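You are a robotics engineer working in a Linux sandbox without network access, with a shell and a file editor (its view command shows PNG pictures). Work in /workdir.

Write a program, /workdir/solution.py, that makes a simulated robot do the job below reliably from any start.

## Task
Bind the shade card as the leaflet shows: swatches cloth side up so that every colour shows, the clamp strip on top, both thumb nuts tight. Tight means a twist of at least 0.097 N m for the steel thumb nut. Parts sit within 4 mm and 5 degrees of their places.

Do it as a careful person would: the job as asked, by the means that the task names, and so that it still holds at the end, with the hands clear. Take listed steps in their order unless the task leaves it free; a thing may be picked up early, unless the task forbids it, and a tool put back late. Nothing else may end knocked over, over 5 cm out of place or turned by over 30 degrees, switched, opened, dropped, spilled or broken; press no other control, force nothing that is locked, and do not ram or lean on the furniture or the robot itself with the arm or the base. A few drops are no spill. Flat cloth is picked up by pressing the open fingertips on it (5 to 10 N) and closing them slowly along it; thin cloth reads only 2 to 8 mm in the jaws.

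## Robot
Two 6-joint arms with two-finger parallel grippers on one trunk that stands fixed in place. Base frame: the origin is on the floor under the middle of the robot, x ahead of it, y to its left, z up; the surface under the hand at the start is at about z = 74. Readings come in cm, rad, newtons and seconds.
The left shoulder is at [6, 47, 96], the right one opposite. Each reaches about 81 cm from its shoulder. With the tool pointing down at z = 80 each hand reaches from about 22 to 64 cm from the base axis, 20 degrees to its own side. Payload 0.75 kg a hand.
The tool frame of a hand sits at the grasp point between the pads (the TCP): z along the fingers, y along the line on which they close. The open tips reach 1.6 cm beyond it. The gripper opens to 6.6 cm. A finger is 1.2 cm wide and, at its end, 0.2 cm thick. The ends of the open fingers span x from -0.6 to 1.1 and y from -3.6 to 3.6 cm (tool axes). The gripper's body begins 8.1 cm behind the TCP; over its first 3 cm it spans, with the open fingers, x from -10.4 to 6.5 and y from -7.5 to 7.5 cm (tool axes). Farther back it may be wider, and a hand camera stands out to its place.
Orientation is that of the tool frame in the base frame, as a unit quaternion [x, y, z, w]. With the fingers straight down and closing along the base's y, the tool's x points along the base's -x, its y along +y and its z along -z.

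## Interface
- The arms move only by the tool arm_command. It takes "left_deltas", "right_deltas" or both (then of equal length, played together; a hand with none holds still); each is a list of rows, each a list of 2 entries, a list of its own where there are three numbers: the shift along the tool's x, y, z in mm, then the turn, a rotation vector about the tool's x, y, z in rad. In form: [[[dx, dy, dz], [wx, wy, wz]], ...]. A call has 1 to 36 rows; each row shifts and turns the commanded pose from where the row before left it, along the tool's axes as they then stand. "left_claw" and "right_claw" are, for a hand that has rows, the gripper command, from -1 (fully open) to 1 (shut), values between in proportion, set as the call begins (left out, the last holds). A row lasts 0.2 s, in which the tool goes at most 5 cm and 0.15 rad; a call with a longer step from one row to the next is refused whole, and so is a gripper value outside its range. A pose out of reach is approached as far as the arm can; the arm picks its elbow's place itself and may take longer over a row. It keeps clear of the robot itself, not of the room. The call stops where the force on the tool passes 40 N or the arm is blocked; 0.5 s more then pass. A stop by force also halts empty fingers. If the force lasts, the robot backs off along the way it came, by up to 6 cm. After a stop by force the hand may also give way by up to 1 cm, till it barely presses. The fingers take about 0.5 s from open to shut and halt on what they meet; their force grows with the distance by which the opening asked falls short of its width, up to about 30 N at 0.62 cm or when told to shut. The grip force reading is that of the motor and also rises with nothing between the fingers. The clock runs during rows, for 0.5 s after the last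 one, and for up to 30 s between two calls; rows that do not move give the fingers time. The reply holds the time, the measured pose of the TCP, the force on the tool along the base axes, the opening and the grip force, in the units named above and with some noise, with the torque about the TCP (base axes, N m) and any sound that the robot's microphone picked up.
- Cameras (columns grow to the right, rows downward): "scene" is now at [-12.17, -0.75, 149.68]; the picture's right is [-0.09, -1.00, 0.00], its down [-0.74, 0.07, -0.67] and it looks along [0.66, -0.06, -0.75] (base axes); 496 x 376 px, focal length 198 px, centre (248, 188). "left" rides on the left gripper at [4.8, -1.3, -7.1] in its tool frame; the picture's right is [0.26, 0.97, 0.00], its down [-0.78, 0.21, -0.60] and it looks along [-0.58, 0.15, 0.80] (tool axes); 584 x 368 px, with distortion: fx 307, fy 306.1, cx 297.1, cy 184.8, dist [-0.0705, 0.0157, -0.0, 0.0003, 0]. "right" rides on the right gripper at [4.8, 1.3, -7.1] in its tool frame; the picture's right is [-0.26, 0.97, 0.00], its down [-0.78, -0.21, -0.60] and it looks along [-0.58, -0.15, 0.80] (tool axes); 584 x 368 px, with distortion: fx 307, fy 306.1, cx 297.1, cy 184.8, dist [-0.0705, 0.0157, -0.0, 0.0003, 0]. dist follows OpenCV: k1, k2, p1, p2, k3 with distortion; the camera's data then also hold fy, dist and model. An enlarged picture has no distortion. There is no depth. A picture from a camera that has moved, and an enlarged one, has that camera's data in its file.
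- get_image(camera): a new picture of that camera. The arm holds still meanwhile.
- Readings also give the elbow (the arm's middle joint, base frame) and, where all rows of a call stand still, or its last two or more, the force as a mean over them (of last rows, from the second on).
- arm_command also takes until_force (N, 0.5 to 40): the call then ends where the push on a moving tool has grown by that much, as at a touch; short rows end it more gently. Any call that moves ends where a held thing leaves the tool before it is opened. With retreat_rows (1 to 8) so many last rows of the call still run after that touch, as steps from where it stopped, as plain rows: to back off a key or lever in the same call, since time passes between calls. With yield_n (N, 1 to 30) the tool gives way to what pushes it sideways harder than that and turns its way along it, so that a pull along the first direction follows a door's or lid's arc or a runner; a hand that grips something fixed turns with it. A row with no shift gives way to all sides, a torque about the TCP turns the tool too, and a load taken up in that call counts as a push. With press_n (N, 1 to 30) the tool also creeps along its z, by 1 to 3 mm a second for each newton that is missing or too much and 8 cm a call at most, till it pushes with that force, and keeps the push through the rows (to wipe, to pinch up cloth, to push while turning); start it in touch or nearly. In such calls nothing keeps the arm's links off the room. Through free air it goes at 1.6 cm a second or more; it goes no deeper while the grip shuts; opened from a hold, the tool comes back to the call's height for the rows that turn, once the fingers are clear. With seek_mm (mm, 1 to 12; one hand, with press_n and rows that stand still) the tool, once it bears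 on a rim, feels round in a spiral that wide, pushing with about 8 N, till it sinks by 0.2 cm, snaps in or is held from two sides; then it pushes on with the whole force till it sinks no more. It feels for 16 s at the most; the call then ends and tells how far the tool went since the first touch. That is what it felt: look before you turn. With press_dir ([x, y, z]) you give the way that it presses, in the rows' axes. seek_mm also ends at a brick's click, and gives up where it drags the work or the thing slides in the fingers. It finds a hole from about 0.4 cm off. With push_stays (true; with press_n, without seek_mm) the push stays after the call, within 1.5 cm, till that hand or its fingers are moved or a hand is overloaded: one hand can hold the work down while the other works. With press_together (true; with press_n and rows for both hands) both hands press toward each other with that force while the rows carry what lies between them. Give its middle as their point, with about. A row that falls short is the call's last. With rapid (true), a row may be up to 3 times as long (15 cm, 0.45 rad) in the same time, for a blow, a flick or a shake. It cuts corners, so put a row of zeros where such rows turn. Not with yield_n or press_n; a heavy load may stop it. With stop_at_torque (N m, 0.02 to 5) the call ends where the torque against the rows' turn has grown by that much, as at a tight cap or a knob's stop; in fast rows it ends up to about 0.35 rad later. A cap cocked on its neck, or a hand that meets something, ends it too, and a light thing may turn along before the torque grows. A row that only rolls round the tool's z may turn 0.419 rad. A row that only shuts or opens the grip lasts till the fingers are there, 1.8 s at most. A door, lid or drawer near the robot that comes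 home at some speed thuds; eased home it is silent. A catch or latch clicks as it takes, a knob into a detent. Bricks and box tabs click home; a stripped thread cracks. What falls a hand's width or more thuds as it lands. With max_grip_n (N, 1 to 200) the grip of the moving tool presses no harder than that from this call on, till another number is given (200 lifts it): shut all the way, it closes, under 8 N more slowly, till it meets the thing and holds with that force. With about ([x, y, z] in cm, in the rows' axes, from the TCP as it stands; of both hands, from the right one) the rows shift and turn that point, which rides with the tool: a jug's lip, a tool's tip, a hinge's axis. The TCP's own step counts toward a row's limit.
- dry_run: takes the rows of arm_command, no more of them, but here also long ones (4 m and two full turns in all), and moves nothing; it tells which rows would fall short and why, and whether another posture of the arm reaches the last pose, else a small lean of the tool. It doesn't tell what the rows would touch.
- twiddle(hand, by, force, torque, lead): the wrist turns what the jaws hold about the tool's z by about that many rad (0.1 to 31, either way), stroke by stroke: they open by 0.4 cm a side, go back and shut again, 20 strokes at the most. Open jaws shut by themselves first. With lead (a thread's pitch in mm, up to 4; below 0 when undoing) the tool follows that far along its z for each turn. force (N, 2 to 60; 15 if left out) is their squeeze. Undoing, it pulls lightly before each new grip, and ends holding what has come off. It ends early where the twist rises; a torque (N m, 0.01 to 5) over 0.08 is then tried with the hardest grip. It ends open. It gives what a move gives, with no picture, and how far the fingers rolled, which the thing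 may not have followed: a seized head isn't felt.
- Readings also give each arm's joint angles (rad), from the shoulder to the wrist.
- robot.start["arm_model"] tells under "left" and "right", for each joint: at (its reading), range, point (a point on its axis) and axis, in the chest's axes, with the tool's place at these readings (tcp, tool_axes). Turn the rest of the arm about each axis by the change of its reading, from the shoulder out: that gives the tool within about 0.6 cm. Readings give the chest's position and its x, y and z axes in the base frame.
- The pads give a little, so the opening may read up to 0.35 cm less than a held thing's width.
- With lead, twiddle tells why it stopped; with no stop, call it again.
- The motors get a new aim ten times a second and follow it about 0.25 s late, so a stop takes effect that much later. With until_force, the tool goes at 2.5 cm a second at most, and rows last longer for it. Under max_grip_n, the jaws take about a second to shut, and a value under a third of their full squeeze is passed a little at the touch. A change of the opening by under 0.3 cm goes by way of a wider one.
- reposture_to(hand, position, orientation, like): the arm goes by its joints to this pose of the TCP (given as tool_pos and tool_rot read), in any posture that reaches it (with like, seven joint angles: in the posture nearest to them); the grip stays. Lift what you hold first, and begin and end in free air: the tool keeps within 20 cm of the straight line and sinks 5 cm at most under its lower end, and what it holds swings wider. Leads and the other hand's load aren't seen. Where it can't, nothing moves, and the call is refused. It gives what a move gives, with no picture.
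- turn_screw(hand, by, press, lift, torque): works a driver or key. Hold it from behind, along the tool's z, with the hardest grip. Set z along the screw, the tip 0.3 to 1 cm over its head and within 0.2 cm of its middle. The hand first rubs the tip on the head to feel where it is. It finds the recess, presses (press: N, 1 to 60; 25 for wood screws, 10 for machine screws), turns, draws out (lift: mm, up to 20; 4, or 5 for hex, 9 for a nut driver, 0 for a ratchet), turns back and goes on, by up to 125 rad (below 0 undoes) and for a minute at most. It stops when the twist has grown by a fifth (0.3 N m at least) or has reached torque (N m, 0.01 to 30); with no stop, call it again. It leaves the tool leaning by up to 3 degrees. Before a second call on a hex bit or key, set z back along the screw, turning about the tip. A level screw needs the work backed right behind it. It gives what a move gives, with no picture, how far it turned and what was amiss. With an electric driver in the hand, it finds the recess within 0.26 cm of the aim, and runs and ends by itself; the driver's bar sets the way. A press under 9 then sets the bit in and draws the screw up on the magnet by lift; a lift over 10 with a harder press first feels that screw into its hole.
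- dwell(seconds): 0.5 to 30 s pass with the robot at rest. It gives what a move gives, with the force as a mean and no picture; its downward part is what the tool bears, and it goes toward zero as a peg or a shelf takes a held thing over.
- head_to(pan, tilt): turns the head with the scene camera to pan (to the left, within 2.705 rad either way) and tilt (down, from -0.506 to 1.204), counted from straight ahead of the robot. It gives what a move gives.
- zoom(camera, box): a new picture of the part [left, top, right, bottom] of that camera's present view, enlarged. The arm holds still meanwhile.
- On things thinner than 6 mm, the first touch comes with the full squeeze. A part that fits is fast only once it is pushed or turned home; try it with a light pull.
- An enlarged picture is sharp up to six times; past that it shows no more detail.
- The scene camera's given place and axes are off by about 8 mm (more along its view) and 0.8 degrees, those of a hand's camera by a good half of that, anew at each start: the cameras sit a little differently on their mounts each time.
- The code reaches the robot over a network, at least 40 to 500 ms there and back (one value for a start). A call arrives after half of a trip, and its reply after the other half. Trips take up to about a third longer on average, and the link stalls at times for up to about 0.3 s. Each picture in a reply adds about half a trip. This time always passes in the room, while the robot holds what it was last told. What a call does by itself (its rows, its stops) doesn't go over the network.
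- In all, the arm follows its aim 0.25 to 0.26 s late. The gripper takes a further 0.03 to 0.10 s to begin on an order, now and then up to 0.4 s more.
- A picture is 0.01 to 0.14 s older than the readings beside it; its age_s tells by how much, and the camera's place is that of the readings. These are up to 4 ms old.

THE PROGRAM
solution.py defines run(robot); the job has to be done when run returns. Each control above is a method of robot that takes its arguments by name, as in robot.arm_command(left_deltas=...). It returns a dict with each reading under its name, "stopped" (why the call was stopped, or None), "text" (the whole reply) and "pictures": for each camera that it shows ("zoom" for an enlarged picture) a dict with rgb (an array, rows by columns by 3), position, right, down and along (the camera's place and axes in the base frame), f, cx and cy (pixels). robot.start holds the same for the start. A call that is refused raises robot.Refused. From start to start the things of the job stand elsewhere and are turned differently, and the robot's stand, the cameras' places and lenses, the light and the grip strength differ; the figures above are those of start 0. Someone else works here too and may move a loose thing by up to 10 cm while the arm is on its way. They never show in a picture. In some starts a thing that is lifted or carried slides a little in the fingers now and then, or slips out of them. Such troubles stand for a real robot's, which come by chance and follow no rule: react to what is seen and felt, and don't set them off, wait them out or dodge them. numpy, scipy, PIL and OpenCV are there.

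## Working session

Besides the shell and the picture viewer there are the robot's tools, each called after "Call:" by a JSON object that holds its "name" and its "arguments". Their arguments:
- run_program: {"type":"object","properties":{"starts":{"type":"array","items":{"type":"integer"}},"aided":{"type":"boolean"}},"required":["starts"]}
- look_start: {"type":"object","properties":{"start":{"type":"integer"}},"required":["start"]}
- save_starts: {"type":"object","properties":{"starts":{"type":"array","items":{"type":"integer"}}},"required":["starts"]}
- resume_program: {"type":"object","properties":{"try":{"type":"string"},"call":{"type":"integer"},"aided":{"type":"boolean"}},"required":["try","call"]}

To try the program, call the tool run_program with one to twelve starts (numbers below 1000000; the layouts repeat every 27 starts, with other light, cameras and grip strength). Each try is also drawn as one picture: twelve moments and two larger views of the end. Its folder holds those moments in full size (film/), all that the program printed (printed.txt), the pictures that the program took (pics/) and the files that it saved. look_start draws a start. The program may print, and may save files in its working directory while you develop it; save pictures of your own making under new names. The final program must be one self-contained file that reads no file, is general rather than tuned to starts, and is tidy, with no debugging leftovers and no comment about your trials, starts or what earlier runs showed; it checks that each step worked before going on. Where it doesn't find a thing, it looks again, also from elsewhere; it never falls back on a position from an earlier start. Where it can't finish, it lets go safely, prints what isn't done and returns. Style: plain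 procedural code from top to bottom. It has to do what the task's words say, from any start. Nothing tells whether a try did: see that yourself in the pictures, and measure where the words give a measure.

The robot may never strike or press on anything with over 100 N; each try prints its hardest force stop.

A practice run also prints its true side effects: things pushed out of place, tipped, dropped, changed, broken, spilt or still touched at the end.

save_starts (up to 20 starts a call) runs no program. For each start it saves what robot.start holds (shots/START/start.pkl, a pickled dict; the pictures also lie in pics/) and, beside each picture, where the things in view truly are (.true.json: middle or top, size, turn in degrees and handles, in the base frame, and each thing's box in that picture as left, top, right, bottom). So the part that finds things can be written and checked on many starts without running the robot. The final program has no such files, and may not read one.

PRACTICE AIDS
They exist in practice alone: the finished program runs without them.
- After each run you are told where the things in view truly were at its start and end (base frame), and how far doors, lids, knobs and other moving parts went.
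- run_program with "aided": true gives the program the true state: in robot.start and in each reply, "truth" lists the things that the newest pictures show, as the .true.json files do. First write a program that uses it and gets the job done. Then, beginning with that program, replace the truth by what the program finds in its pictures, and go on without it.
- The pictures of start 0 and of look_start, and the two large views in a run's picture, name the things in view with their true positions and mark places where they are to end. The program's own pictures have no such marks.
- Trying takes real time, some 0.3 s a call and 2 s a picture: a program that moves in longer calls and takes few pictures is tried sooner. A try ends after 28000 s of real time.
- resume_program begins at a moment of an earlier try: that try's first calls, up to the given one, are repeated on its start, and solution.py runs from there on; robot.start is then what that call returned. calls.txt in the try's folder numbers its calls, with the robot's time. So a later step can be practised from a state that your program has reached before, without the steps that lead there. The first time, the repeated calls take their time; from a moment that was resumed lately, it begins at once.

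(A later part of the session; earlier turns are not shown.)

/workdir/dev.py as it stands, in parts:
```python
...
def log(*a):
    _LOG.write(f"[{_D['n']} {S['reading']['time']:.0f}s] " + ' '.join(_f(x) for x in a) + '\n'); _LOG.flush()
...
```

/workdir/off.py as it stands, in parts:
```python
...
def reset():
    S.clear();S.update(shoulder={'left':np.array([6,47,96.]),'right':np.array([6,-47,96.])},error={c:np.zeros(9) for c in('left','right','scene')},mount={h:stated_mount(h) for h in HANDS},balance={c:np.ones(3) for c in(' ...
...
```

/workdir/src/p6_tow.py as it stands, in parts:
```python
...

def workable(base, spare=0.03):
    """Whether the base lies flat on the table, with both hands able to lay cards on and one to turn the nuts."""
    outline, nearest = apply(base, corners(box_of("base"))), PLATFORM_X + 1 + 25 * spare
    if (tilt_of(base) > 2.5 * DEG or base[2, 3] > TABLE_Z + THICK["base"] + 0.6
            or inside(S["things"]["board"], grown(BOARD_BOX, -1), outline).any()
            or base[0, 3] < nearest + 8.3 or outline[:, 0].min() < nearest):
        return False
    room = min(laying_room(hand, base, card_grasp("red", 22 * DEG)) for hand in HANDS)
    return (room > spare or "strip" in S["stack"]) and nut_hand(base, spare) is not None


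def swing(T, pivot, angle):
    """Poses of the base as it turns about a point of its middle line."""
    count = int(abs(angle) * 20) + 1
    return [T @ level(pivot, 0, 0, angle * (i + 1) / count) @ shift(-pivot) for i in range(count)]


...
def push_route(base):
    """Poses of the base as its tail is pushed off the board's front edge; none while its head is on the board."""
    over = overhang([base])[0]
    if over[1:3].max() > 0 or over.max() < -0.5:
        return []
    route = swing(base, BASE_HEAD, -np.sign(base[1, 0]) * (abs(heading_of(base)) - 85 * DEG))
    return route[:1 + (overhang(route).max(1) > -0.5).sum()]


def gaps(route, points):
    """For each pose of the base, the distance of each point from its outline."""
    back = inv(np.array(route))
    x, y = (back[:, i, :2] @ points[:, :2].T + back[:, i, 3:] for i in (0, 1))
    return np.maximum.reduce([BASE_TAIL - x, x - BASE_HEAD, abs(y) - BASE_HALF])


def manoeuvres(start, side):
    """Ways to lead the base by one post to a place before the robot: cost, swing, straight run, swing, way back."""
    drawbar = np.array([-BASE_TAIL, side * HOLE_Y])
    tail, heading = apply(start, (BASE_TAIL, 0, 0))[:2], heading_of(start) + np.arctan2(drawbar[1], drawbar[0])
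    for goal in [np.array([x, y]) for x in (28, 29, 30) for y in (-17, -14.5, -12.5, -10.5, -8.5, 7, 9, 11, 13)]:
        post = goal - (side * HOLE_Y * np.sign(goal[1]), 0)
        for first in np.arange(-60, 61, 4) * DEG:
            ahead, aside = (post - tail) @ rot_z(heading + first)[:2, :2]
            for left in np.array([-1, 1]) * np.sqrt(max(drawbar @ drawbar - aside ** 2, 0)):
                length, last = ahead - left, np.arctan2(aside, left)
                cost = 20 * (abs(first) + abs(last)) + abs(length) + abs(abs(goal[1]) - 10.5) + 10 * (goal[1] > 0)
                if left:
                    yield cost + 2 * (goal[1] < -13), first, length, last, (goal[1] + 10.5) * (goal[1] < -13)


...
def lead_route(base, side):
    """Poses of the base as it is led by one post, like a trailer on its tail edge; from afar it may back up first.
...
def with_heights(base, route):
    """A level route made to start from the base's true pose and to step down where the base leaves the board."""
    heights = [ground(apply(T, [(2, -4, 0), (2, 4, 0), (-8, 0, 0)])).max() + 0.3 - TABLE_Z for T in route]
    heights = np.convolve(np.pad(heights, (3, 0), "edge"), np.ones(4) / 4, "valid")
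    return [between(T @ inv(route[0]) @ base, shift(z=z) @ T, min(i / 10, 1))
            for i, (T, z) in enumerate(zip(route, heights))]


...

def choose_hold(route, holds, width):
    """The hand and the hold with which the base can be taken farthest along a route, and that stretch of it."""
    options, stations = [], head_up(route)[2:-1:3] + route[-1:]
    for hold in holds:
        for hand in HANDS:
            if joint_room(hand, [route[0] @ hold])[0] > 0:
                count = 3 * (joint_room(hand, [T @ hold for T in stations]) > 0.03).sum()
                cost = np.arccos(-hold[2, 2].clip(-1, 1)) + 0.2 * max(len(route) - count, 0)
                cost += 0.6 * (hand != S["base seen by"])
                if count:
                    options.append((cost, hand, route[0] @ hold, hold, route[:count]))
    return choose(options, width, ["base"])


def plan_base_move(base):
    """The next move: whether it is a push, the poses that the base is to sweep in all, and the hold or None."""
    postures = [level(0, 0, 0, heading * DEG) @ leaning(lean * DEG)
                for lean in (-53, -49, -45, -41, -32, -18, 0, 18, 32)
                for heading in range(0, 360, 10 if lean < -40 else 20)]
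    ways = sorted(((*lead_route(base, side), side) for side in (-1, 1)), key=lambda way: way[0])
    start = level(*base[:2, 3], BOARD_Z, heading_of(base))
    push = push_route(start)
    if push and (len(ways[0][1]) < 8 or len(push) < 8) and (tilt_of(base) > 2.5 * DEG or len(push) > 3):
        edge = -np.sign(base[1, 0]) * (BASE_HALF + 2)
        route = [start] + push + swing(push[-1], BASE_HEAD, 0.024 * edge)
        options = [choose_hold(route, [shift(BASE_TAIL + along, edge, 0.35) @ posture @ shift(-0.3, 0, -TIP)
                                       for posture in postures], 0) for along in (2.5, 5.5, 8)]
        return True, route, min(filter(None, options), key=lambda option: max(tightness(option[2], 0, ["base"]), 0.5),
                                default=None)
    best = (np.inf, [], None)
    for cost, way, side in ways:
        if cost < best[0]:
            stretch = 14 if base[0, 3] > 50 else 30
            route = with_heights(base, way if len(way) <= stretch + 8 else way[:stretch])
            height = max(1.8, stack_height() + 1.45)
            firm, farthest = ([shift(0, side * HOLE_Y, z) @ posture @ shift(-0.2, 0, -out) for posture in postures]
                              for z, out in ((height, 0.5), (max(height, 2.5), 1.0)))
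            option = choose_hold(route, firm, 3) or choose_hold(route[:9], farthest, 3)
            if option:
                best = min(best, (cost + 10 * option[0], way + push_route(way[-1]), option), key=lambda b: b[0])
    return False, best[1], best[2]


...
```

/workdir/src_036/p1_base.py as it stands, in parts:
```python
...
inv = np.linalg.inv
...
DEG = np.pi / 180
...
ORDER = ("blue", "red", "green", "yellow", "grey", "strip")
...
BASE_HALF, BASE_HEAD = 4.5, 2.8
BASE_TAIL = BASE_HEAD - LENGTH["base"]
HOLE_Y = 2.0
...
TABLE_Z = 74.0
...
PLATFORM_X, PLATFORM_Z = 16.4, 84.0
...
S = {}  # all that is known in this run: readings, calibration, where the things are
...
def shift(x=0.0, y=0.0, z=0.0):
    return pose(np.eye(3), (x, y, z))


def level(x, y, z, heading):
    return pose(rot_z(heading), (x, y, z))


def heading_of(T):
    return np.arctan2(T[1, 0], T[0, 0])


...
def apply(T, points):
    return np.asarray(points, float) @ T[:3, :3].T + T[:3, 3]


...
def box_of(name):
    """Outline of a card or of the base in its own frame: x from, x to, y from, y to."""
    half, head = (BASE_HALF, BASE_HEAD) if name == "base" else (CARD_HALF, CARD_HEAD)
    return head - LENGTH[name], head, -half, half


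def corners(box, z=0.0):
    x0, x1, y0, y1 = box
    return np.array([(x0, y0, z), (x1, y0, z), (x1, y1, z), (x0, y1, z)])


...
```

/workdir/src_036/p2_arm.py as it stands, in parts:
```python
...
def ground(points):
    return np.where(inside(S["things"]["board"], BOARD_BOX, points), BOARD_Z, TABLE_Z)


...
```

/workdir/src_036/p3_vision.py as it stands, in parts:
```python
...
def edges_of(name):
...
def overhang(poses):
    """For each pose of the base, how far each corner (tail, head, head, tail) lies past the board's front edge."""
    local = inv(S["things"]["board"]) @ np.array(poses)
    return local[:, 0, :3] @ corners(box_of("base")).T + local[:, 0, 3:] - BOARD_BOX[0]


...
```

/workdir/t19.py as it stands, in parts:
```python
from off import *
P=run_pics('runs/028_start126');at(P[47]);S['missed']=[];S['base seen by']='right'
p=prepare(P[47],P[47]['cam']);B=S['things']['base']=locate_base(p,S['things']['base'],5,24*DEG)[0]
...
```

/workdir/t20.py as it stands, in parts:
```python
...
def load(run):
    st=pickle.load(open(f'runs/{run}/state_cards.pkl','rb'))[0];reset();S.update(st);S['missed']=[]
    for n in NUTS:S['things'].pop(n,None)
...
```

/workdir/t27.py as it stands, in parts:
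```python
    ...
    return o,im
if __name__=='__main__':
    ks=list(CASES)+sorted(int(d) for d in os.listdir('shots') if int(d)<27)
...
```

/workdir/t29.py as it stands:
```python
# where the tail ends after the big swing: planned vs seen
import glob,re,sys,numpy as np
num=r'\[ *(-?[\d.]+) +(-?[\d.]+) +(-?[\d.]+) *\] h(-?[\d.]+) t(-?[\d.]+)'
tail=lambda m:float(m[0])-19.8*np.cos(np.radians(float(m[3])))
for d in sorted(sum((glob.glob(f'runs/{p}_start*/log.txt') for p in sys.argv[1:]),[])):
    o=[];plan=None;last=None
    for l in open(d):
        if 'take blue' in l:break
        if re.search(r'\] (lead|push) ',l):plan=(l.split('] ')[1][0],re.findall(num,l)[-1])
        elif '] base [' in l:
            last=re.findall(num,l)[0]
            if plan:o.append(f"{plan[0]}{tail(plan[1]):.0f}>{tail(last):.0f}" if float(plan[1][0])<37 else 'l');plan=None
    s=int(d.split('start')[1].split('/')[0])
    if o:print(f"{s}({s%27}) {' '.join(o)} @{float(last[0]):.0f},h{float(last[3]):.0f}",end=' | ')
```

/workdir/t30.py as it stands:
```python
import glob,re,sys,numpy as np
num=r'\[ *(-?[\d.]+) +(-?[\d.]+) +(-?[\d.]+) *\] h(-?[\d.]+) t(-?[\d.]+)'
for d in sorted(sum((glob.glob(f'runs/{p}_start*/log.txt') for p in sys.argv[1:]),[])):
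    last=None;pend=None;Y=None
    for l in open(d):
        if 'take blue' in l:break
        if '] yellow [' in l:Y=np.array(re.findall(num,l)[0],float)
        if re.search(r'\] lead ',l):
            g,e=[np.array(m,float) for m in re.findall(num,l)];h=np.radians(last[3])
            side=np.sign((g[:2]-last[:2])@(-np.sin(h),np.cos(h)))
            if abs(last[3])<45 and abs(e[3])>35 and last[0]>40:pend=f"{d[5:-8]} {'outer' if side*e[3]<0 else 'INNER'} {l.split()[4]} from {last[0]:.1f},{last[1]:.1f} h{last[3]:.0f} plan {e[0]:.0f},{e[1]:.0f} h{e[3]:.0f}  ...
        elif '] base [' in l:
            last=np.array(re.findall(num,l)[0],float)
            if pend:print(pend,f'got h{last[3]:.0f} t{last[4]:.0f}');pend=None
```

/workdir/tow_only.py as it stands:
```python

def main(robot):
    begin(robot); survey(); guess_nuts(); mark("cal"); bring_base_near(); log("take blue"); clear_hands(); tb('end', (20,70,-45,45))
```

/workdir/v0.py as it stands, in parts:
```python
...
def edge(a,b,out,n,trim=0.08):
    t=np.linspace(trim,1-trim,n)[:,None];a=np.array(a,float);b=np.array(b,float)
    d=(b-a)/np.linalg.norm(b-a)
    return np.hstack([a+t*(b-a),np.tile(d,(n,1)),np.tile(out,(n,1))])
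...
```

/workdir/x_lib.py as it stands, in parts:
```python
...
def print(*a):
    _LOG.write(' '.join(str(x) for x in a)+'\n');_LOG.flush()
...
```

```bash
cd /workdir && cp src_036/p6_tow.py src/p6_tow.py && python - <<'EOF'
f='src/p6_tow.py';s=open(f).read()
def rep(a,b):
    global s
    assert s.count(a)==1,a
    s=s.replace(a,b)
rep('''    if over[1:3].max() > 0 or over.max() < -0.5:
        return []
    route = swing(base, BASE_HEAD, -np.sign(base[1, 0]) * (abs(heading_of(base)) - 85 * DEG))
''','''    if over[[1, 2]].max() > 0 or over[[0, 3]].max() < -0.5:
        return []
    heading = heading_of(inv(S["things"]["board"]) @ base)
    route = swing(base, BASE_HEAD, np.sign(heading) * 85 * DEG - heading)
''')
rep('''    """A level route made to start from the base's true pose and to step down where the base leaves the board."""
    heights = [ground(apply(T, [(2, -4, 0), (2, 4, 0), (-8, 0, 0)])).max() + 0.3 - TABLE_Z for T in route]
''','''    """A level route made to start from the base's true pose, to step up before the board and down after it."""
    heights = [ground(apply(T, [(2, -4, 0), (2, 4, 0), (-8, 0, 0)])).max() + 0.3 - TABLE_Z for T in route]
    heights = [max(heights[i:i + 7]) for i in range(len(route))]
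''')
rep('''def choose_hold(route, holds, width):''','''def post_to_hold(route, side):
    """The post on the given side, or the outer one if the base is to swing with its tail over the board's edge.

    That edge turns it more than planned, which from the inner post would swing its far corner into the cards.
    """
    over = overhang(route)
    hanging = (over[:, [1, 2]].max(1) > 4) & (over[:, [0, 3]].max(1) < -5)
    turn = sum(heading_of(inv(A) @ B) for A, B, hangs in zip(route, route[1:], hanging) if hangs)
    return -np.sign(turn) if abs(turn) > 12 * DEG else side


def choose_hold(route, holds, width):''')
rep('''            firm, farthest = ([shift(0, side * HOLE_Y, z) @ posture @ shift(-0.2, 0, -out) for posture in postures]
                              for z, out in ((height, 0.5), (max(height, 2.5), 1.0)))
''','''            grips = (post_to_hold(route, side), height, 0.5), (side, max(height, 2.5), 1.0)
            firm, farthest = ([shift(0, post * HOLE_Y, z) @ posture @ shift(-0.2, 0, -out) for posture in postures]
                              for post, z, out in grips)
''')
open(f,'w').write(s)
EOF
python build.py tow_only.py
```

```text
(no output)
```

Call:
{"name": "run_program", "arguments": {"starts": [241,203,144,161,119,232,214,140,217,137], "aided": true}}

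```text
start 241: the program ran to its end; ended at 155 s after 58 calls; force stops 0; side effects: none; picture: runs/041_start241/film.png
truly, at the start (base frame, cm): shade card base middle [50.0, 4.3, 77.3], turned -105.0 degrees; blue swatch middle [54.4, -19.7, 76.6], turned -90.0 degrees; red swatch middle [54.5, 19.8, 76.6], turned -90.0 degrees; green swatch middle [52.6, 39.8, 76.6], turned -90.0 degrees; yellow swatch middle [51.4, -9.2, 76.6], turned -90.0 degrees; grey swatch middle [50.5, 29.8, 76.6], turned -90.0 degrees; clamp strip middle [58.4, -30.7, 76.6], turned -90.0 degrees; steel thumb nut middle [59.2, -25.4, 75.9], turned 168.0 degrees; steel thumb nut middle [53.2, -32.8, 75.9], turned -180.0 degrees; swatch board middle [54.5, 5.3, 75.2], turned -90.0 degrees; pink face towel middle [44.4, -52.6, 76.3], its own corners [[52.6, -52.9, 75.7], [50.3, -60.5, 74.7], [46.8, -62.8, 75.8], [36.8, -45.2, 81.9]], 38% lying open
truly, at the end (base frame, cm): shade card base middle [31.2, -3.4, 76.1], turned 170.0 degrees; blue swatch middle [54.4, -19.7, 76.6], turned -90.0 degrees; red swatch middle [54.5, 19.8, 76.6], turned -90.0 degrees; green swatch middle [52.6, 39.8, 76.6], turned -90.0 degrees; yellow swatch middle [51.4, -9.2, 76.6], turned -90.0 degrees; grey swatch middle [50.5, 29.8, 76.6], turned -90.0 degrees; clamp strip middle [58.4, -30.7, 76.6], turned -90.0 degrees; steel thumb nut middle [59.2, -25.4, 75.9], turned 168.0 degrees; steel thumb nut middle [53.2, -32.8, 75.9], turned -180.0 degrees; pink face towel middle [44.4, -52.6, 76.3], its own corners [[52.6, -52.9, 75.7], [50.3, -60.5, 74.7], [46.8, -62.8, 75.8], [36.8, -45.2, 81.9]], 38% lying open; towel basket middle [54.5, -53.6, 77.0], turned -90.0 degrees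; green face towel middle [63.2, -53.9, 76.9], its own corners [[57.7, -46.2, 75.7], [62.2, -53.4, 74.7], [71.9, -62.7, 79.5], [63.5, -44.5, 76.9]], 29% lying open

start 203: the program ran to its end; ended at 246 s after 85 calls; force stops 0; side effects: none; picture: runs/041_start203/film.png
truly, at the start (base frame, cm): shade card base middle [46.2, 2.7, 77.3], turned -92.0 degrees; blue swatch middle [55.0, -22.0, 76.6], turned -90.0 degrees; red swatch middle [55.0, 17.5, 76.6], turned -90.0 degrees; green swatch middle [53.0, 37.5, 76.6], turned -90.0 degrees; yellow swatch middle [52.0, -11.5, 76.6], turned -90.0 degrees; grey swatch middle [51.0, 27.5, 76.6], turned -90.0 degrees; clamp strip middle [59.0, -33.0, 76.6], turned -90.0 degrees; steel thumb nut middle [59.5, -28.0, 75.9], turned -99.0 degrees; steel thumb nut middle [58.2, -5.1, 75.9], turned -4.0 degrees; swatch board middle [55.0, 3.0, 75.2], turned -90.0 degrees
truly, at the end (base frame, cm): shade card base middle [31.0, -3.7, 76.1], turned 175.0 degrees; blue swatch middle [55.0, -22.0, 76.6], turned -90.0 degrees; red swatch middle [55.0, 17.5, 76.6], turned -90.0 degrees; green swatch middle [53.0, 37.5, 76.6], turned -90.0 degrees; yellow swatch middle [52.9, -12.2, 76.6], turned -84.0 degrees; grey swatch middle [51.0, 27.5, 76.6], turned -90.0 degrees; clamp strip middle [59.0, -33.0, 76.6], turned -90.0 degrees; steel thumb nut middle [59.5, -28.0, 75.9], turned -99.0 degrees; steel thumb nut middle [41.7, -19.9, 75.9], turned -60.0 degrees; pink face towel middle [44.4, -52.6, 76.3], its own corners [[52.6, -52.9, 75.7], [50.3, -60.6, 74.7], [46.8, -62.8, 75.8], [36.8, -45.2, 81.9]], 38% lying open; towel basket middle [54.5, -53.6, 77.0], turned -90.0 degrees; green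 face towel middle [63.2, -54.0, 76.9], its own corners [[57.7, -46.2, 75.7], [62.2, -53.4, 74.7], [71.9, -62.7, 79.5], [63.5, -44.5, 76.9]], 29% lying open

start 144: the program ran to its end; ended at 182 s after 66 calls; force stops 0; side effects: none; picture: runs/041_start144/film.png
truly, at the start (base frame, cm): shade card base middle [38.2, -2.2, 77.3], turned -103.0 degrees; blue swatch middle [54.9, -25.2, 76.6], turned -89.0 degrees; red swatch middle [54.5, 14.3, 76.6], turned -89.0 degrees; green swatch middle [52.3, 34.3, 76.6], turned -89.0 degrees; yellow swatch middle [51.8, -14.7, 76.6], turned -89.0 degrees; grey swatch middle [50.4, 24.2, 76.6], turned -89.0 degrees; clamp strip middle [59.0, -36.2, 76.6], turned -89.0 degrees; steel thumb nut middle [39.4, -13.8, 75.9], turned 180.0 degrees; steel thumb nut middle [43.3, -31.2, 75.9], turned -117.0 degrees; swatch board middle [54.6, -0.2, 75.2], turned -89.0 degrees; pink face towel middle [44.4, -57.6, 76.3], its own corners [[52.6, -57.9, 75.7], [50.3, -65.5, 74.7], [46.9, -67.7, 75.8], [36.8, -50.1, 81.9]], 38% lying open; towel basket middle [54.5, -58.6, 77.0], turned -90.0 degrees; green face towel middle [63.2, -58.9, 76.9], its own corners [[57.7, -51.1, 75.7], [62.2, -58.4, 74.7], [71.9, -67.7, 79.5], [63.5, -49.5, 76.9]], 29% lying open
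truly, at the end (base frame, cm): shade card base middle [27.4, -1.5, 76.1], turned -177.0 degrees; blue swatch middle [54.9, -25.2, 76.6], turned -89.0 degrees; red swatch middle [54.5, 14.3, 76.6], turned -89.0 degrees; green swatch middle [52.3, 34.3, 76.6], turned -89.0 degrees; yellow swatch middle [51.8, -15.0, 76.6], turned -85.0 degrees; grey swatch middle [50.4, 24.2, 76.6], turned -89.0 degrees; clamp strip middle [59.0, -36.2, 76.6], turned -89.0 degrees; steel thumb nut middle [35.3, -25.8, 74.7], turned 88.0 degrees; steel thumb nut middle [43.3, -31.2, 75.9], turned -117.0 degrees; pink face towel middle [44.4, -57.6, 76.3], its own corners [[52.6, -57.9, 75.7], [50.3, -65.5, 74.7], [46.9, -67.7, 75.8], [36.8, -50.1, 81.9]], 38% lying open; towel basket middle [54.5, -58.6, 77.0], turned -90.0 degrees; green face towel middle [63.2, -58.9, 76.9], its own corners [[57.7, -51.1, 75.7], [62.2, -58.4, 74.7], [71.9, -67.7, 79.5], [63.5, -49.5, 76.9]], 29% lying open

start 161: the program ran to its end; ended at 157 s after 58 calls; force stops 0; side effects: none; picture: runs/041_start161/film.png
truly, at the start (base frame, cm): shade card base middle [46.1, 4.2, 77.3], turned -93.0 degrees; blue swatch middle [52.4, -18.7, 76.6], turned -92.0 degrees; red swatch middle [53.6, 20.8, 76.6], turned -92.0 degrees; green swatch middle [52.2, 40.8, 76.6], turned -92.0 degrees; yellow swatch middle [49.7, -8.1, 76.6], turned -92.0 degrees; grey swatch middle [49.9, 30.9, 76.6], turned -92.0 degrees; clamp strip middle [56.0, -29.8, 76.6], turned -92.0 degrees; steel thumb nut middle [49.3, -31.1, 75.9], turned 126.0 degrees; steel thumb nut middle [45.7, -37.1, 75.9], turned -144.0 degrees; pink face towel middle [44.4, -52.6, 76.3], its own corners [[52.6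, -52.9, 75.7], [50.3, -60.5, 74.7], [46.9, -62.7, 75.8], [36.8, -45.1, 81.9]], 38% lying open; towel basket middle [54.5, -53.6, 77.0], turned -90.0 degrees; swatch board middle [53.1, 6.3, 75.2], turned -92.0 degrees; green face towel middle [63.2, -53.9, 76.9], its own corners [[57.7, -46.1, 75.7], [62.2, -53.4, 74.7], [71.9, -62.7, 79.5], [63.5, -44.5, 76.9]], 29% lying open
truly, at the end (base frame, cm): shade card base middle [30.0, -0.8, 76.1], turned 175.0 degrees; blue swatch middle [52.3, -18.7, 76.6], turned -92.0 degrees; red swatch middle [53.6, 20.8, 76.6], turned -92.0 degrees; green swatch middle [52.2, 40.8, 76.6], turned -92.0 degrees; yellow swatch middle [49.7, -8.1, 76.6], turned -92.0 degrees; grey swatch middle [49.9, 30.9, 76.6], turned -92.0 degrees; clamp strip middle [56.0, -29.8, 76.6], turned -92.0 degrees; steel thumb nut middle [49.3, -31.1, 75.9], turned 126.0 degrees; steel thumb nut middle [45.7, -37.1, 75.9], turned -144.0 degrees; pink face towel middle [44.4, -52.6, 76.3], its own corners [[52.6, -52.9, 75.7], [50.3, -60.5, 74.7], [46.9, -62.7, 75.8], [36.8, -45.1, 81.9]], 38% lying open; towel basket middle [54.5, -53.6, 77.0], turned -90.0 degrees; green face towel middle [63.2, -53.9, 76.9], its own corners [[57.7, -46.1, 75.7], [62.2, -53.4, 74.7], [71.9, -62.7, 79.5], [63.5, -44.5, 76.9]], 29% lying open

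start 119: the program ran to its end; ended at 168 s after 58 calls; force stops 0; side effects: none; picture: runs/041_start119/film.png
truly, at the start (base frame, cm): shade card base middle [46.4, 3.1, 77.3], turned -91.0 degrees; blue swatch middle [54.2, -21.2, 76.6], turned -90.0 degrees; red swatch middle [54.0, 18.3, 76.6], turned -90.0 degrees; green swatch middle [51.9, 38.3, 76.6], turned -90.0 degrees; yellow swatch middle [51.1, -10.7, 76.6], turned -90.0 degrees; grey swatch middle [50.0, 28.3, 76.6], turned -90.0 degrees; clamp strip middle [58.2, -32.2, 76.6], turned -90.0 degrees; steel thumb nut middle [55.2, -26.2, 75.9], turned 170.0 degrees; steel thumb nut middle [67.6, -31.7, 75.9], turned 57.0 degrees; pink face towel middle [44.4, -52.6, 76.3], its own corners [[52.6, -52.9, 75.7], [50.3, -60.5, 74.7], [46.9, -62.7, 75.8], [36.8, -45.1, 81.9]], 38% lying open; swatch board middle [54.1, 3.8, 75.2], turned -90.0 degrees; towel basket middle [54.5, -53.6, 77.0], turned -90.0 degrees; green face towel middle [63.2, -53.9, 76.9], its own corners [[57.7, -46.1, 75.7], [62.2, -53.4, 74.7], [71.9, -62.7, 79.5], [63.5, -44.5, 76.9]], 29% lying open
truly, at the end (base frame, cm): shade card base middle [30.7, -3.2, 76.1], turned 169.0 degrees; blue swatch middle [54.2, -21.2, 76.6], turned -90.0 degrees; red swatch middle [54.0, 18.3, 76.6], turned -90.0 degrees; green swatch middle [51.9, 38.3, 76.6], turned -90.0 degrees; yellow swatch middle [51.1, -10.7, 76.6], turned -90.0 degrees; grey swatch middle [50.0, 28.3, 76.6], turned -90.0 degrees; clamp strip middle [58.2, -32.2, 76.6], turned -90.0 degrees; steel thumb nut middle [55.2, -26.2, 75.9], turned 170.0 degrees; steel thumb nut middle [67.6, -31.7, 75.9], turned 57.0 degrees; pink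 face towel middle [44.4, -52.6, 76.3], its own corners [[52.6, -52.9, 75.7], [50.3, -60.5, 74.7], [46.9, -62.7, 75.8], [36.8, -45.1, 81.9]], 38% lying open; towel basket middle [54.5, -53.6, 77.0], turned -90.0 degrees; green face towel middle [63.2, -53.9, 76.9], its own corners [[57.7, -46.1, 75.7], [62.2, -53.4, 74.7], [71.9, -62.7, 79.5], [63.5, -44.5, 76.9]], 29% lying open

start 232: the program ran to its end; ended at 174 s after 67 calls; force stops 0; side effects: none; picture: runs/041_start232/film.png
truly, at the start (base frame, cm): shade card base middle [51.6, 8.1, 77.3], turned -93.0 degrees; blue swatch middle [54.0, -19.9, 76.6], turned -89.0 degrees; red swatch middle [53.1, 19.6, 76.6], turned -89.0 degrees; green swatch middle [50.7, 39.5, 76.6], turned -89.0 degrees; yellow swatch middle [50.8, -9.5, 76.6], turned -89.0 degrees; grey swatch middle [48.9, 29.5, 76.6], turned -89.0 degrees; clamp strip middle [58.3, -30.8, 76.6], turned -89.0 degrees; steel thumb nut middle [50.0, -3.2, 75.9], turned -79.0 degrees; steel thumb nut middle [42.1, -38.3, 75.9], turned -127.0 degrees; swatch board middle [53.5, 5.1, 75.2], turned -89.0 degrees; pink face towel middle [44.4, -52.6, 76.3], its own corners [[52.6, -52.9, 75.7], [50.3, -60.5, 74.7], [46.8, -62.8, 75.8], [36.8, -45.2, 81.9]], 38% lying open
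truly, at the end (base frame, cm): shade card base middle [30.9, -0.7, 76.1], turned 176.0 degrees; blue swatch middle [54.0, -19.9, 76.6], turned -89.0 degrees; red swatch middle [53.1, 19.5, 76.6], turned -89.0 degrees; green swatch middle [50.7, 39.5, 76.6], turned -89.0 degrees; yellow swatch middle [50.8, -9.5, 76.6], turned -89.0 degrees; grey swatch middle [48.9, 29.5, 76.6], turned -89.0 degrees; clamp strip middle [58.2, -30.8, 76.6], turned -89.0 degrees; steel thumb nut middle [50.0, -3.2, 75.9], turned -79.0 degrees; steel thumb nut middle [42.1, -38.3, 75.9], turned -127.0 degrees; pink face towel middle [44.4, -52.6, 76.3], its own corners [[52.6, -52.9, 75.7], [50.3, -60.5, 74.7], [46.8, -62.8, 75.8], [36.8, -45.2, 81.9]], 38% lying open; towel basket middle [54.5, -53.6, 77.0], turned -90.0 degrees; green face towel middle [63.2, -53.9, 76.9], its own corners [[57.7, -46.2, 75.7], [62.2, -53.4, 74.7], [71.9, -62.7, 79.5], [63.5, -44.5, 76.9]], 29% lying open

start 214: the program ran to its end; ended at 192 s after 67 calls; force stops 0; side effects: none; picture: runs/041_start214/film.png
truly, at the start (base frame, cm): shade card base middle [50.0, 4.3, 77.3], turned -105.0 degrees; blue swatch middle [54.4, -19.7, 76.6], turned -90.0 degrees; red swatch middle [54.5, 19.8, 76.6], turned -90.0 degrees; green swatch middle [52.6, 39.8, 76.6], turned -90.0 degrees; yellow swatch middle [51.4, -9.2, 76.6], turned -90.0 degrees; grey swatch middle [50.5, 29.8, 76.6], turned -90.0 degrees; clamp strip middle [58.4, -30.7, 76.6], turned -90.0 degrees; steel thumb nut middle [59.2, -25.4, 75.9], turned 168.0 degrees; steel thumb nut middle [53.2, -32.8, 75.9], turned -180.0 degrees; pink face towel middle [44.4, -52.6, 76.3], its own corners [[52.6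, -52.9, 75.7], [50.3, -60.5, 74.7], [46.9, -62.7, 75.8], [36.8, -45.1, 81.9]], 38% lying open; swatch board middle [54.5, 5.3, 75.2], turned -90.0 degrees; towel basket middle [54.5, -53.6, 77.0], turned -90.0 degrees
truly, at the end (base frame, cm): shade card base middle [31.9, -1.8, 76.1], turned 172.0 degrees; blue swatch middle [54.4, -19.7, 76.6], turned -90.0 degrees; red swatch middle [54.5, 19.8, 76.6], turned -90.0 degrees; green swatch middle [52.6, 39.8, 76.6], turned -90.0 degrees; yellow swatch middle [51.4, -9.2, 76.6], turned -90.0 degrees; grey swatch middle [50.5, 29.8, 76.6], turned -90.0 degrees; clamp strip middle [58.4, -30.7, 76.6], turned -90.0 degrees; steel thumb nut middle [59.2, -25.4, 75.9], turned 168.0 degrees; steel thumb nut middle [53.2, -32.8, 75.9], turned -180.0 degrees; pink face towel middle [44.4, -52.6, 76.3], its own corners [[52.6, -52.9, 75.7], [50.3, -60.5, 74.7], [46.9, -62.7, 75.8], [36.8, -45.1, 81.9]], 38% lying open; towel basket middle [54.5, -53.6, 77.0], turned -90.0 degrees; green face towel middle [63.2, -53.9, 76.9], its own corners [[57.7, -46.1, 75.7], [62.2, -53.4, 74.7], [71.9, -62.7, 79.5], [63.5, -44.5, 76.9]], 29% lying open

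start 140: the program ran to its end; ended at 164 s after 59 calls; force stops 0; side effects: none; picture: runs/041_start140/film.png
truly, at the start (base frame, cm): shade card base middle [50.5, 0.8, 77.3], turned -106.0 degrees; blue swatch middle [53.4, -22.4, 76.6], turned -90.0 degrees; red swatch middle [53.5, 17.1, 76.6], turned -90.0 degrees; green swatch middle [51.5, 37.1, 76.6], turned -90.0 degrees; yellow swatch middle [50.4, -11.9, 76.6], turned -90.0 degrees; grey swatch middle [49.5, 27.1, 76.6], turned -90.0 degrees; clamp strip middle [57.4, -33.4, 76.6], turned -90.0 degrees; steel thumb nut middle [42.0, -10.6, 75.9], turned -108.0 degrees; steel thumb nut middle [65.5, -10.9, 75.9], turned -96.0 degrees; swatch board middle [53.5, 2.6, 75.2], turned -90.0 degrees; pink face towel middle [44.4, -52.6, 76.3], its own corners [[52.6, -52.9, 75.7], [50.3, -60.5, 74.7], [46.9, -62.7, 75.8], [36.8, -45.1, 81.9]], 38% lying open
truly, at the end (base frame, cm): shade card base middle [30.7, -0.1, 76.1], turned 171.0 degrees; blue swatch middle [53.4, -22.4, 76.6], turned -90.0 degrees; red swatch middle [53.5, 17.1, 76.6], turned -90.0 degrees; green swatch middle [51.5, 37.1, 76.6], turned -90.0 degrees; yellow swatch middle [50.4, -11.9, 76.6], turned -90.0 degrees; grey swatch middle [49.5, 27.1, 76.6], turned -90.0 degrees; clamp strip middle [57.4, -33.4, 76.6], turned -90.0 degrees; steel thumb nut middle [42.0, -10.6, 75.9], turned -108.0 degrees; steel thumb nut middle [65.5, -10.9, 75.9], turned -96.0 degrees; pink face towel middle [44.4, -52.6, 76.3], its own corners [[52.6, -52.9, 75.7], [50.3, -60.5, 74.7], [46.9, -62.7, 75.8], [36.8, -45.1, 81.9]], 38% lying open; towel basket middle [54.5, -53.6, 77.0], turned -90.0 degrees; green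 face towel middle [63.2, -53.9, 76.9], its own corners [[57.7, -46.1, 75.7], [62.2, -53.4, 74.7], [71.9, -62.7, 79.5], [63.5, -44.5, 76.9]], 29% lying open

start 217: the program ran to its end; ended at 244 s after 84 calls; force stops 0; side effects: none; picture: runs/041_start217/film.png
truly, at the start (base frame, cm): shade card base middle [55.0, 3.0, 77.3], turned -90.0 degrees; blue swatch middle [55.0, -22.0, 76.6], turned -90.0 degrees; red swatch middle [55.0, 17.5, 76.6], turned -90.0 degrees; green swatch middle [53.0, 37.5, 76.6], turned -90.0 degrees; yellow swatch middle [52.0, -11.5, 76.6], turned -90.0 degrees; grey swatch middle [51.0, 27.5, 76.6], turned -90.0 degrees; clamp strip middle [59.0, -33.0, 76.6], turned -90.0 degrees; steel thumb nut middle [52.2, -5.9, 75.9], turned 19.0 degrees; swatch board middle [55.0, 3.0, 75.2], turned -90.0 degrees; pink face towel middle [44.4, -52.6, 76.3], its own corners [[52.6, -52.9, 75.7], [50.3, -60.6, 74.7], [46.8, -62.8, 75.8], [36.8, -45.2, 81.9]], 38% lying open
truly, at the end (base frame, cm): shade card base middle [31.5, -3.7, 76.1], turned 168.0 degrees; blue swatch middle [55.0, -22.0, 76.6], turned -90.0 degrees; red swatch middle [55.0, 17.5, 76.6], turned -90.0 degrees; green swatch middle [53.0, 37.5, 76.6], turned -90.0 degrees; yellow swatch middle [52.0, -11.5, 76.6], turned -90.0 degrees; grey swatch middle [51.0, 27.5, 76.6], turned -90.0 degrees; clamp strip middle [59.0, -33.0, 76.6], turned -90.0 degrees; steel thumb nut middle [53.0, -27.8, 75.9], turned -79.0 degrees; steel thumb nut middle [47.2, -38.3, 75.9], turned 151.0 degrees; pink face towel middle [44.4, -52.6, 76.3], its own corners [[52.6, -52.9, 75.7], [50.3, -60.6, 74.7], [46.8, -62.8, 75.8], [36.8, -45.2, 81.9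]], 38% lying open; towel basket middle [54.5, -53.6, 77.0], turned -90.0 degrees; green face towel middle [63.2, -54.0, 76.9], its own corners [[57.7, -46.2, 75.7], [62.2, -53.4, 74.7], [71.9, -62.7, 79.5], [63.5, -44.5, 76.9]], 29% lying open

start 137: the program ran to its end; ended at 196 s after 67 calls; force stops 0; side effects: none; picture: runs/041_start137/film.png
truly, at the start (base frame, cm): shade card base middle [57.4, 0.8, 77.3], turned -83.0 degrees; blue swatch middle [55.0, -22.0, 76.6], turned -90.0 degrees; red swatch middle [55.0, 17.5, 76.6], turned -90.0 degrees; green swatch middle [53.0, 37.5, 76.6], turned -90.0 degrees; yellow swatch middle [52.0, -11.5, 76.6], turned -90.0 degrees; grey swatch middle [51.0, 27.5, 76.6], turned -90.0 degrees; clamp strip middle [59.0, -33.0, 76.6], turned -90.0 degrees; steel thumb nut middle [37.5, -35.7, 74.7], turned 88.0 degrees; steel thumb nut middle [67.8, -17.4, 75.9], turned -56.0 degrees; swatch board middle [55.0, 3.0, 75.2], turned -90.0 degrees; pink face towel middle [44.4, -52.6, 76.3], its own corners [[52.6, -52.9, 75.7], [50.3, -60.6, 74.7], [46.8, -62.8, 75.8], [36.8, -45.2, 81.9]], 38% lying open
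truly, at the end (base frame, cm): shade card base middle [32.5, 2.3, 76.1], turned 10.0 degrees; blue swatch middle [55.0, -22.0, 76.6], turned -90.0 degrees; red swatch middle [55.0, 17.5, 76.6], turned -90.0 degrees; green swatch middle [53.0, 37.5, 76.6], turned -90.0 degrees; yellow swatch middle [52.0, -11.5, 76.6], turned -90.0 degrees; grey swatch middle [51.0, 27.5, 76.6], turned -90.0 degrees; clamp strip middle [59.0, -33.0, 76.6], turned -90.0 degrees; steel thumb nut middle [37.5, -35.7, 74.7], turned 88.0 degrees; steel thumb nut middle [67.8, -17.4, 75.9], turned -56.0 degrees; pink face towel middle [44.4, -52.6, 76.3], its own corners [[52.6, -52.9, 75.7], [50.3, -60.6, 74.7], [46.8, -62.8, 75.8], [36.8, -45.2, 81.9]], 38% lying open; towel basket middle [54.5, -53.6, 77.0], turned -90.0 degrees; green face towel middle [63.2, -54.0, 76.9], its own corners [[57.7, -46.2, 75.7], [62.2, -53.4, 74.7], [71.9, -62.7, 79.5], [63.5, -44.5, 76.9]], 29% lying open
```

```bash
cd /workdir && python t29.py 041; echo; python t30.py 041; for s in 203 144; do echo == $s; grep -E "\] (lead|push|base \[|yellow \[|moved base|STOP|Trace|.*Error|.*cannot|move|take)" runs/041_start$s/log.txt | sed -E 's/ +/ /g' | cut -c1-150 | head -22; done; python - <<'EOF'
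import pickle
L=pickle.load(open('/workdir/runs/041_start203/log.pkl','rb'));last=None
for i,e in enumerate(L):
    tr=e[2].get('truth') or []
    if isinstance(tr,dict): tr=tr.get('things',[])
    for t in tr:
        if t['name'].startswith('yellow') and (t['centre'],t['yaw'])!=last: last=(t['centre'],t['yaw']);print(i+1,last)
EOF
```

```text
119(11) l l25>33 @29,h-100 | 137(2) l l l30>34 @30,h100 | 140(5) l l28>33 @29,h-99 | 144(9) l24>27 @28,h-87 | 161(26) l l24>31 @29,h-95 | 203(14) l l l26>31 @30,h-95 | 214(25) l l25>34 l33>33 @30,h-98 | 217(1) l l l26>34 @30,h-102 | 232(16) l l l26>31 @30,h-93 | 241(25) l l24>33 @29,h-99 | 
041_start119 outer left from 45.2,3.6 h-9 plan 29,-12 h-77 gap 3.3 got h-100 t0
041_start137 outer left from 48.9,1.4 h28 plan 30,11 h89 gap -6.8 got h100 t0
041_start140 outer right from 49.1,1.5 h-25 plan 29,-9 h-86 gap 3.7 got h-99 t0
041_start144 outer right from 46.9,-4.3 h-12 plan 28,-10 h-78 gap 8.4 got h-87 t0
041_start161 outer left from 44.7,5.1 h-11 plan 28,-10 h-78 gap 2.1 got h-95 t0
041_start203 outer left from 47.5,-0.1 h-10 plan 42,-9 h-36 gap 0.1 got h-36 t0
041_start203 outer left from 45.1,-6.8 h-36 plan 28,-13 h-83 gap 2.7 got h-95 t0
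041_start214 outer left from 47.4,3.6 h-5 plan 37,-10 h-52 gap 1.5 got h-79 t7
041_start217 outer left from 47.4,0.1 h-17 plan 30,-13 h-78 gap 3.0 got h-102 t0
041_start232 outer left from 43.6,2.8 h-24 plan 30,-10 h-78 gap 2.2 got h-93 t0
041_start241 outer left from 47.2,3.8 h-5 plan 29,-13 h-76 gap 2.5 got h-99 t0
== 203
[30 75s] yellow [ 55.33 -11.52 76.7 ] h0.1 t0.0 err [-0.57 -0.02 0. 0. 0. 0.13]
[33 75s] base [54.54 2.5 76.4 ] h-2.0 t0.0 err [-0.15 0.09 -0. 0. 0. -0. ]
[37 86s] move nut right [57.26 -5.97 76.62] h53.2 t152.0 [ 40.58 -20.11 76.82] h7.3 t152.0
[54 139s] base [53.95 2.61 76.4 ] h-1.9 t0.0 err [-0.75 0.18 0. 0. -0.01 0.07]
[54 139s] lead 0.56 left [53.97 4.69 78.73] h118.1 t148.0 14 of 43 [46.25 -0.47 76.7 ] h-13.9 t0.0
[58 157s] moved base [47.6 1.99 79.14] cmd- [-0.39 -0.91 1.84] F [0.6, 4.3, -2.0] w 0.47 33.40
[63 168s] base [47.47 -0.14 76.4 ] h-9.6 t0.0 err [-0.73 0.11 0. -0. 0. 0.39]
[63 168s] lead 0.56 left [47.74 1.9 78.73] h130.4 t148.0 30 of 53 [42. -8.87 76.7 ] h-36.4 t0.0
[68 196s] moved base [43.51 -6.89 78.85] cmd- [ 0.09 -0.84 2.46] F [5.6, -4.1, -0.5] w 0.47 32.50
[73 206s] base [45.07 -6.78 76.4 ] h-36.3 t0.0 err [-0.78 -0.3 0. 0. -0.03 -0.31]
[73 206s] lead 0.42 left [46.28 -5.2 78.74] h123.7 t162.0 23 of 23 [ 28.01 -12.73 75.5 ] h-83.4 t0.0
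[78 231s] moved base [ 31.81 -12.16 77.79] cmd- [-1.53 -1.05 2.34] F [16.2, -19.0, -0.9] w 0.47 32.70
[83 240s] base [ 29.73 -11.82 75.2 ] h-94.9 t0.0 err [-0.3 -0.56 0. 0.01 -0. 0.08]
[83 240s] take blue
== 144
[30 77s] yellow [ 56.04 -15.14 76.7 ] h0.6 t0.0 err [ 0.34 -0.51 0. 0. 0. -0.44]
[33 77s] base [48.01 -4.85 76.4 ] h-13.0 t0.0 err [ 1.66 -0.38 1.2 0. 0. -0. ]
[37 88s] move nut right [ 39.81 -14.38 77.17] h96.6 t180.0 [ 35.1 -26.03 75.9 ] h5.5 t180.0
[53 138s] base [46.94 -4.29 77.19] h-11.9 t5.7 err [ 0.58 -0.21 1.99 1.23 -5.55 0.18]
[53 138s] lead 0.03 right [46.95 -2.43 79.5 ] h28.3 t174.3 37 of 37 [ 28.19 -10.11 75.5 ] h-77.5 t0.0
[59 167s] moved base [30.05 -9.96 77.59] cmd- [0.26 0.94 1.35] F [0.5, 1.4, 0.4] w 0.46 29.10
[64 177s] base [ 28.23 -10.21 75.2 ] h-87.3 t0.0 err [ 0.24 0.38 0. 0. 0.01 -0.29]
[64 177s] take blue
1 ([52.0, -11.5, 76.6], -90.0)
68 ([52.0, -11.7, 76.6], -85.0)
72 ([52.8, -12.2, 76.6], -84.0)
77 ([52.9, -12.2, 76.6], -84.0)
```

```bash
cd /workdir && cat > t31.py <<'EOF'
from off import *
import off,re,os
from multiprocessing import Pool
off.log=lambda *a:None
src=open('src/p6_tow.py').read()
w=src[src.index('def workable'):src.index('def swing')]
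VAR=[w,w.replace('outline[:, 0].min() < nearest','outline[:, 0].min() < PLATFORM_X + 1.75')]
num=r'\[ *(-?[\d.]+) +(-?[\d.]+) +(-?[\d.]+) *\] h(-?[\d.]+) t(-?[\d.]+)'
def cases():
    seen=set()
    for d in sorted(glob.glob('runs/0[234]*_start*/log.txt'))[::-1]:
        if d<'runs/028' or '040_' in d: continue
        for l in open(d):
            if 'take blue' in l:break
            if '] base [' in l:last=np.array(re.findall(num,l)[0],float)
            if '] lead ' in l:
                s=int(d.split('start')[1].split('/')[0]);key=(s%27,round(last[0]/4),round(last[1]/3),round(last[3]/15))
                if key not in seen and last[0]<56: seen.add(key);yield d[:-8],int(l[1:].split()[0]),last
def one(c):
    d,i,b=c;L=pickle.load(open(d+'/log.pkl','rb'))
    reset();S.update(tight=set(),rests=[],clutter=np.zeros((120,72),bool));S.update(pickle.loads(L[i-1][2]['S']))
    B=level(*b[:3],b[3]*DEG);o=[]
    P=np.vstack([apply(T, np.vstack([edges_of(name)[::2, :3], corners(box_of(name))])) for name, T in S["things"].items() if name in ORDER])
    for v in VAR:
        exec(v,off.__dict__)
        c,r,side=min(((*lead_route(B,side),side) for side in(-1,1)),key=lambda w:w[0])
        o.append(f"s{side:+d} c{c:.0f} n{len(r)} gap {gaps(r,P).min():.1f} tail {apply(r[-1],(BASE_TAIL,0,0))[0]:.1f} y{r[-1][1,3]:.0f}")
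    return f"{d[5:]} {b[:2]} h{b[3]:.0f}: {o[0]}  ->  {o[1] if o[0]!=o[1] else 'same'}"
if __name__=='__main__':
    C=list(cases());print(len(C))
    R=Pool(2).map(one,C)
    for r in R:
        if 'same' not in r or float(r.split('gap ')[1].split()[0])<1.5:print(r)
EOF
time python t31.py
```

```text
57multiprocessing.pool.RemoteTraceback: 
"""
Traceback (most recent call last):
  File "/workdir/t31.py", line 21, in one
    reset();S.update(tight=set(),rests=[],clutter=np.zeros((120,72),bool));S.update(pickle.loads(L[i-1][2]['S']))
                                                                                                 ~~~~~~~~~^^^^^
KeyError: 'S'
"""

The above exception was the direct cause of the following exception:

Traceback (most recent call last):
  File "/workdir/t31.py", line 31, in <module>
    R=Pool(2).map(one,C)
KeyError: 'S'

real	0m52.773s
user	1m31.875s
sys	0m0.693s
```

```bash
cd /workdir && sed -i "s/pickle.loads(L\[i-1\]\[2\]\['S'\])/pickle.loads([e for e in L[:i] if 'S' in e[2]][-1][2]['S'])/" t31.py && time python t31.py
```

```text
57
041_start241 [47.25  3.76] h-5: s+1 c50 n31 gap 1.2 tail 24.2 y-13  ->  s-1 c45 n32 gap 1.2 tail 23.5 y-12
041_start203 [47.47 -0.14] h-10: s-1 c267 n53 gap 0.1 tail 25.8 y-10  ->  same
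041_start203 [45.07 -6.78] h-36: s+1 c144 n23 gap -0.8 tail 25.7 y-13  ->  same
041_start161 [54.36  3.97] h-3: s-1 c219 n40 gap 0.2 tail 24.7 y-12  ->  s-1 c118 n40 gap 0.3 tail 23.7 y-10
041_start161 [44.74  5.08] h-11: s-1 c39 n28 gap 1.6 tail 24.1 y-10  ->  s-1 c35 n30 gap 1.8 tail 23.8 y-10
041_start144 [46.94 -4.29] h-12: s-1 c251 n37 gap -0.1 tail 23.9 y-10  ->  s-1 c218 n37 gap -0.2 tail 23.4 y-10
041_start119 [54.92  3.53] h-0: s-1 c59 n45 gap 1.6 tail 24.8 y-10  ->  s-1 c46 n41 gap 1.7 tail 23.8 y-12
037_start243 [52.26  0.38] h-5: s-1 c78 n47 gap 1.3 tail 25.3 y-10  ->  same
035_start219 [55.17  2.78] h34: s-1 c116 n31 gap 0.4 tail 36.9 y8  ->  same
034_start246 [51.24  1.7 ] h35: s-1 c44 n26 gap 1.4 tail 33.5 y9  ->  same
031_start203 [ 39.3  -12.33] h-73: s-1 c17 n14 gap 1.4 tail 33.3 y-11  ->  same
real	0m53.447s
user	1m29.729s
sys	0m0.624s
```

```bash
cd /workdir && python - <<'EOF'
s=open('t31.py').read()
s=s.replace("VAR=[w,w.replace('outline[:, 0].min() < nearest','outline[:, 0].min() < PLATFORM_X + 1.75')]",
"""m=src[src.index('def manoeuvres'):src.index('def hazards')]
m2=m.replace('(-17, -14.5, -12.5, -10.5, -8.5, 7, 9, 11, 13)','(*np.arange(-20.5, -8), 7, 9, 11, 13)').replace('(28, 29, 30)','(28, 29, 30)')
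w2=w.replace('outline[:, 0].min() < nearest','outline[:, 0].min() < PLATFORM_X + 1.75')
VAR=[w+m,w+m2,w2+m2]""")
s=s.replace("""{o[1] if o[0]!=o[1] else 'same'}\"""","""{o[1:] if len(set(o))>1 else 'same'}\"""")
s=s.replace("last[0]<56:","40<last[0]<56 and abs(last[3])<40:")
open('t31.py','w').write(s)
EOF
time python t31.py
```

```text
35
041_start241 [47.25  3.76] h-5: s+1 c50 n31 gap 1.2 tail 24.2 y-13  ->  ['s-1 c38 n35 gap 1.9 tail 24.2 y-10', 's-1 c35 n34 gap 2.2 tail 23.6 y-10']
041_start232 [43.56  2.77] h-24: s-1 c21 n23 gap 2.9 tail 25.7 y-10  ->  ['s-1 c21 n22 gap 2.9 tail 25.6 y-9', 's-1 c21 n22 gap 2.9 tail 25.6 y-9']
041_start203 [53.95  2.61] h-2: s+1 c68 n43 gap 1.5 tail 24.1 y-11  ->  ['s-1 c46 n43 gap 1.9 tail 25.3 y-10', 's-1 c46 n43 gap 1.9 tail 25.3 y-10']
041_start203 [47.47 -0.14] h-10: s-1 c267 n53 gap 0.1 tail 25.8 y-10  ->  ['s-1 c95 n34 gap 0.6 tail 24.8 y-10', 's-1 c95 n34 gap 0.6 tail 24.8 y-10']
041_start203 [45.07 -6.78] h-36: s+1 c144 n23 gap -0.8 tail 25.7 y-13  ->  same
041_start161 [54.36  3.97] h-3: s-1 c219 n40 gap 0.2 tail 24.7 y-12  ->  ['s-1 c91 n40 gap 1.2 tail 24.0 y-11', 's-1 c91 n40 gap 1.2 tail 24.0 y-11']
041_start161 [44.74  5.08] h-11: s-1 c39 n28 gap 1.6 tail 24.1 y-10  ->  ['s-1 c39 n28 gap 1.6 tail 24.1 y-10', 's+1 c31 n27 gap 1.9 tail 23.6 y-10']
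041_start144 [46.94 -4.29] h-12: s-1 c251 n37 gap -0.1 tail 23.9 y-10  ->  ['s-1 c51 n42 gap 1.8 tail 23.9 y-10', 's-1 c46 n42 gap 2.0 tail 23.7 y-10']
041_start119 [54.92  3.53] h-0: s-1 c59 n45 gap 1.6 tail 24.8 y-10  ->  ['s-1 c44 n43 gap 2.4 tail 24.1 y-10', 's-1 c44 n43 gap 2.4 tail 24.1 y-10']
037_start243 [52.26  0.38] h-5: s-1 c78 n47 gap 1.3 tail 25.3 y-10  ->  ['s-1 c40 n40 gap 2.4 tail 23.9 y-10', 's-1 c40 n40 gap 2.4 tail 23.9 y-10']
037_start243 [46.84  0.69] h-17: s-1 c26 n26 gap 2.9 tail 26.1 y-12  ->  ['s+1 c25 n26 gap 3.6 tail 25.0 y-12', 's+1 c25 n26 gap 3.6 tail 25.0 y-12']
035_start219 [55.17  2.78] h34: s-1 c116 n31 gap 0.4 tail 36.9 y8  ->  same
034_start246 [51.24  1.7 ] h35: s-1 c44 n26 gap 1.4 tail 33.5 y9  ->  same
034_start231 [43.67 -0.35] h-34: s-1 c19 n21 gap 4.0 tail 27.3 y-10  ->  ['s-1 c19 n20 gap 4.0 tail 27.2 y-9', 's-1 c19 n20 gap 4.0 tail 27.2 y-9']
031_start203 [54.03  2.6 ] h-2: s+1 c69 n43 gap 1.5 tail 24.1 y-11  ->  ['s-1 c47 n43 gap 1.8 tail 25.4 y-10', 's-1 c47 n43 gap 1.8 tail 25.4 y-10']
029_start161 [47.53  1.62] h-19: s-1 c55 n33 gap 1.5 tail 24.3 y-10  ->  ['s-1 c38 n28 gap 1.6 tail 24.0 y-9', 's-1 c38 n28 gap 1.6 tail 24.0 y-9']
028_start109 [46.97  2.36] h-8: s-1 c35 n34 gap 2.2 tail 25.5 y-10  ->  ['s+1 c32 n32 gap 2.5 tail 24.2 y-11', 's+1 c32 n32 gap 2.7 tail 23.7 y-11']
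real	1m22.741s
user	2m22.663s
sys	0m1.251s
```

```bash
cd /workdir && sed -i 's/for y in (-17, -14.5, -12.5, -10.5, -8.5, 7, 9, 11, 13)/for y in (*np.arange(-20.5, -8), 7, 9, 11, 13)/' src/p6_tow.py && python build.py tow_only.py && grep -n "arange(-20.5" solution.py
```

```text
1239:    for goal in [np.array([x, y]) for x in (28, 29, 30) for y in (*np.arange(-20.5, -8), 7, 9, 11, 13)]:
```

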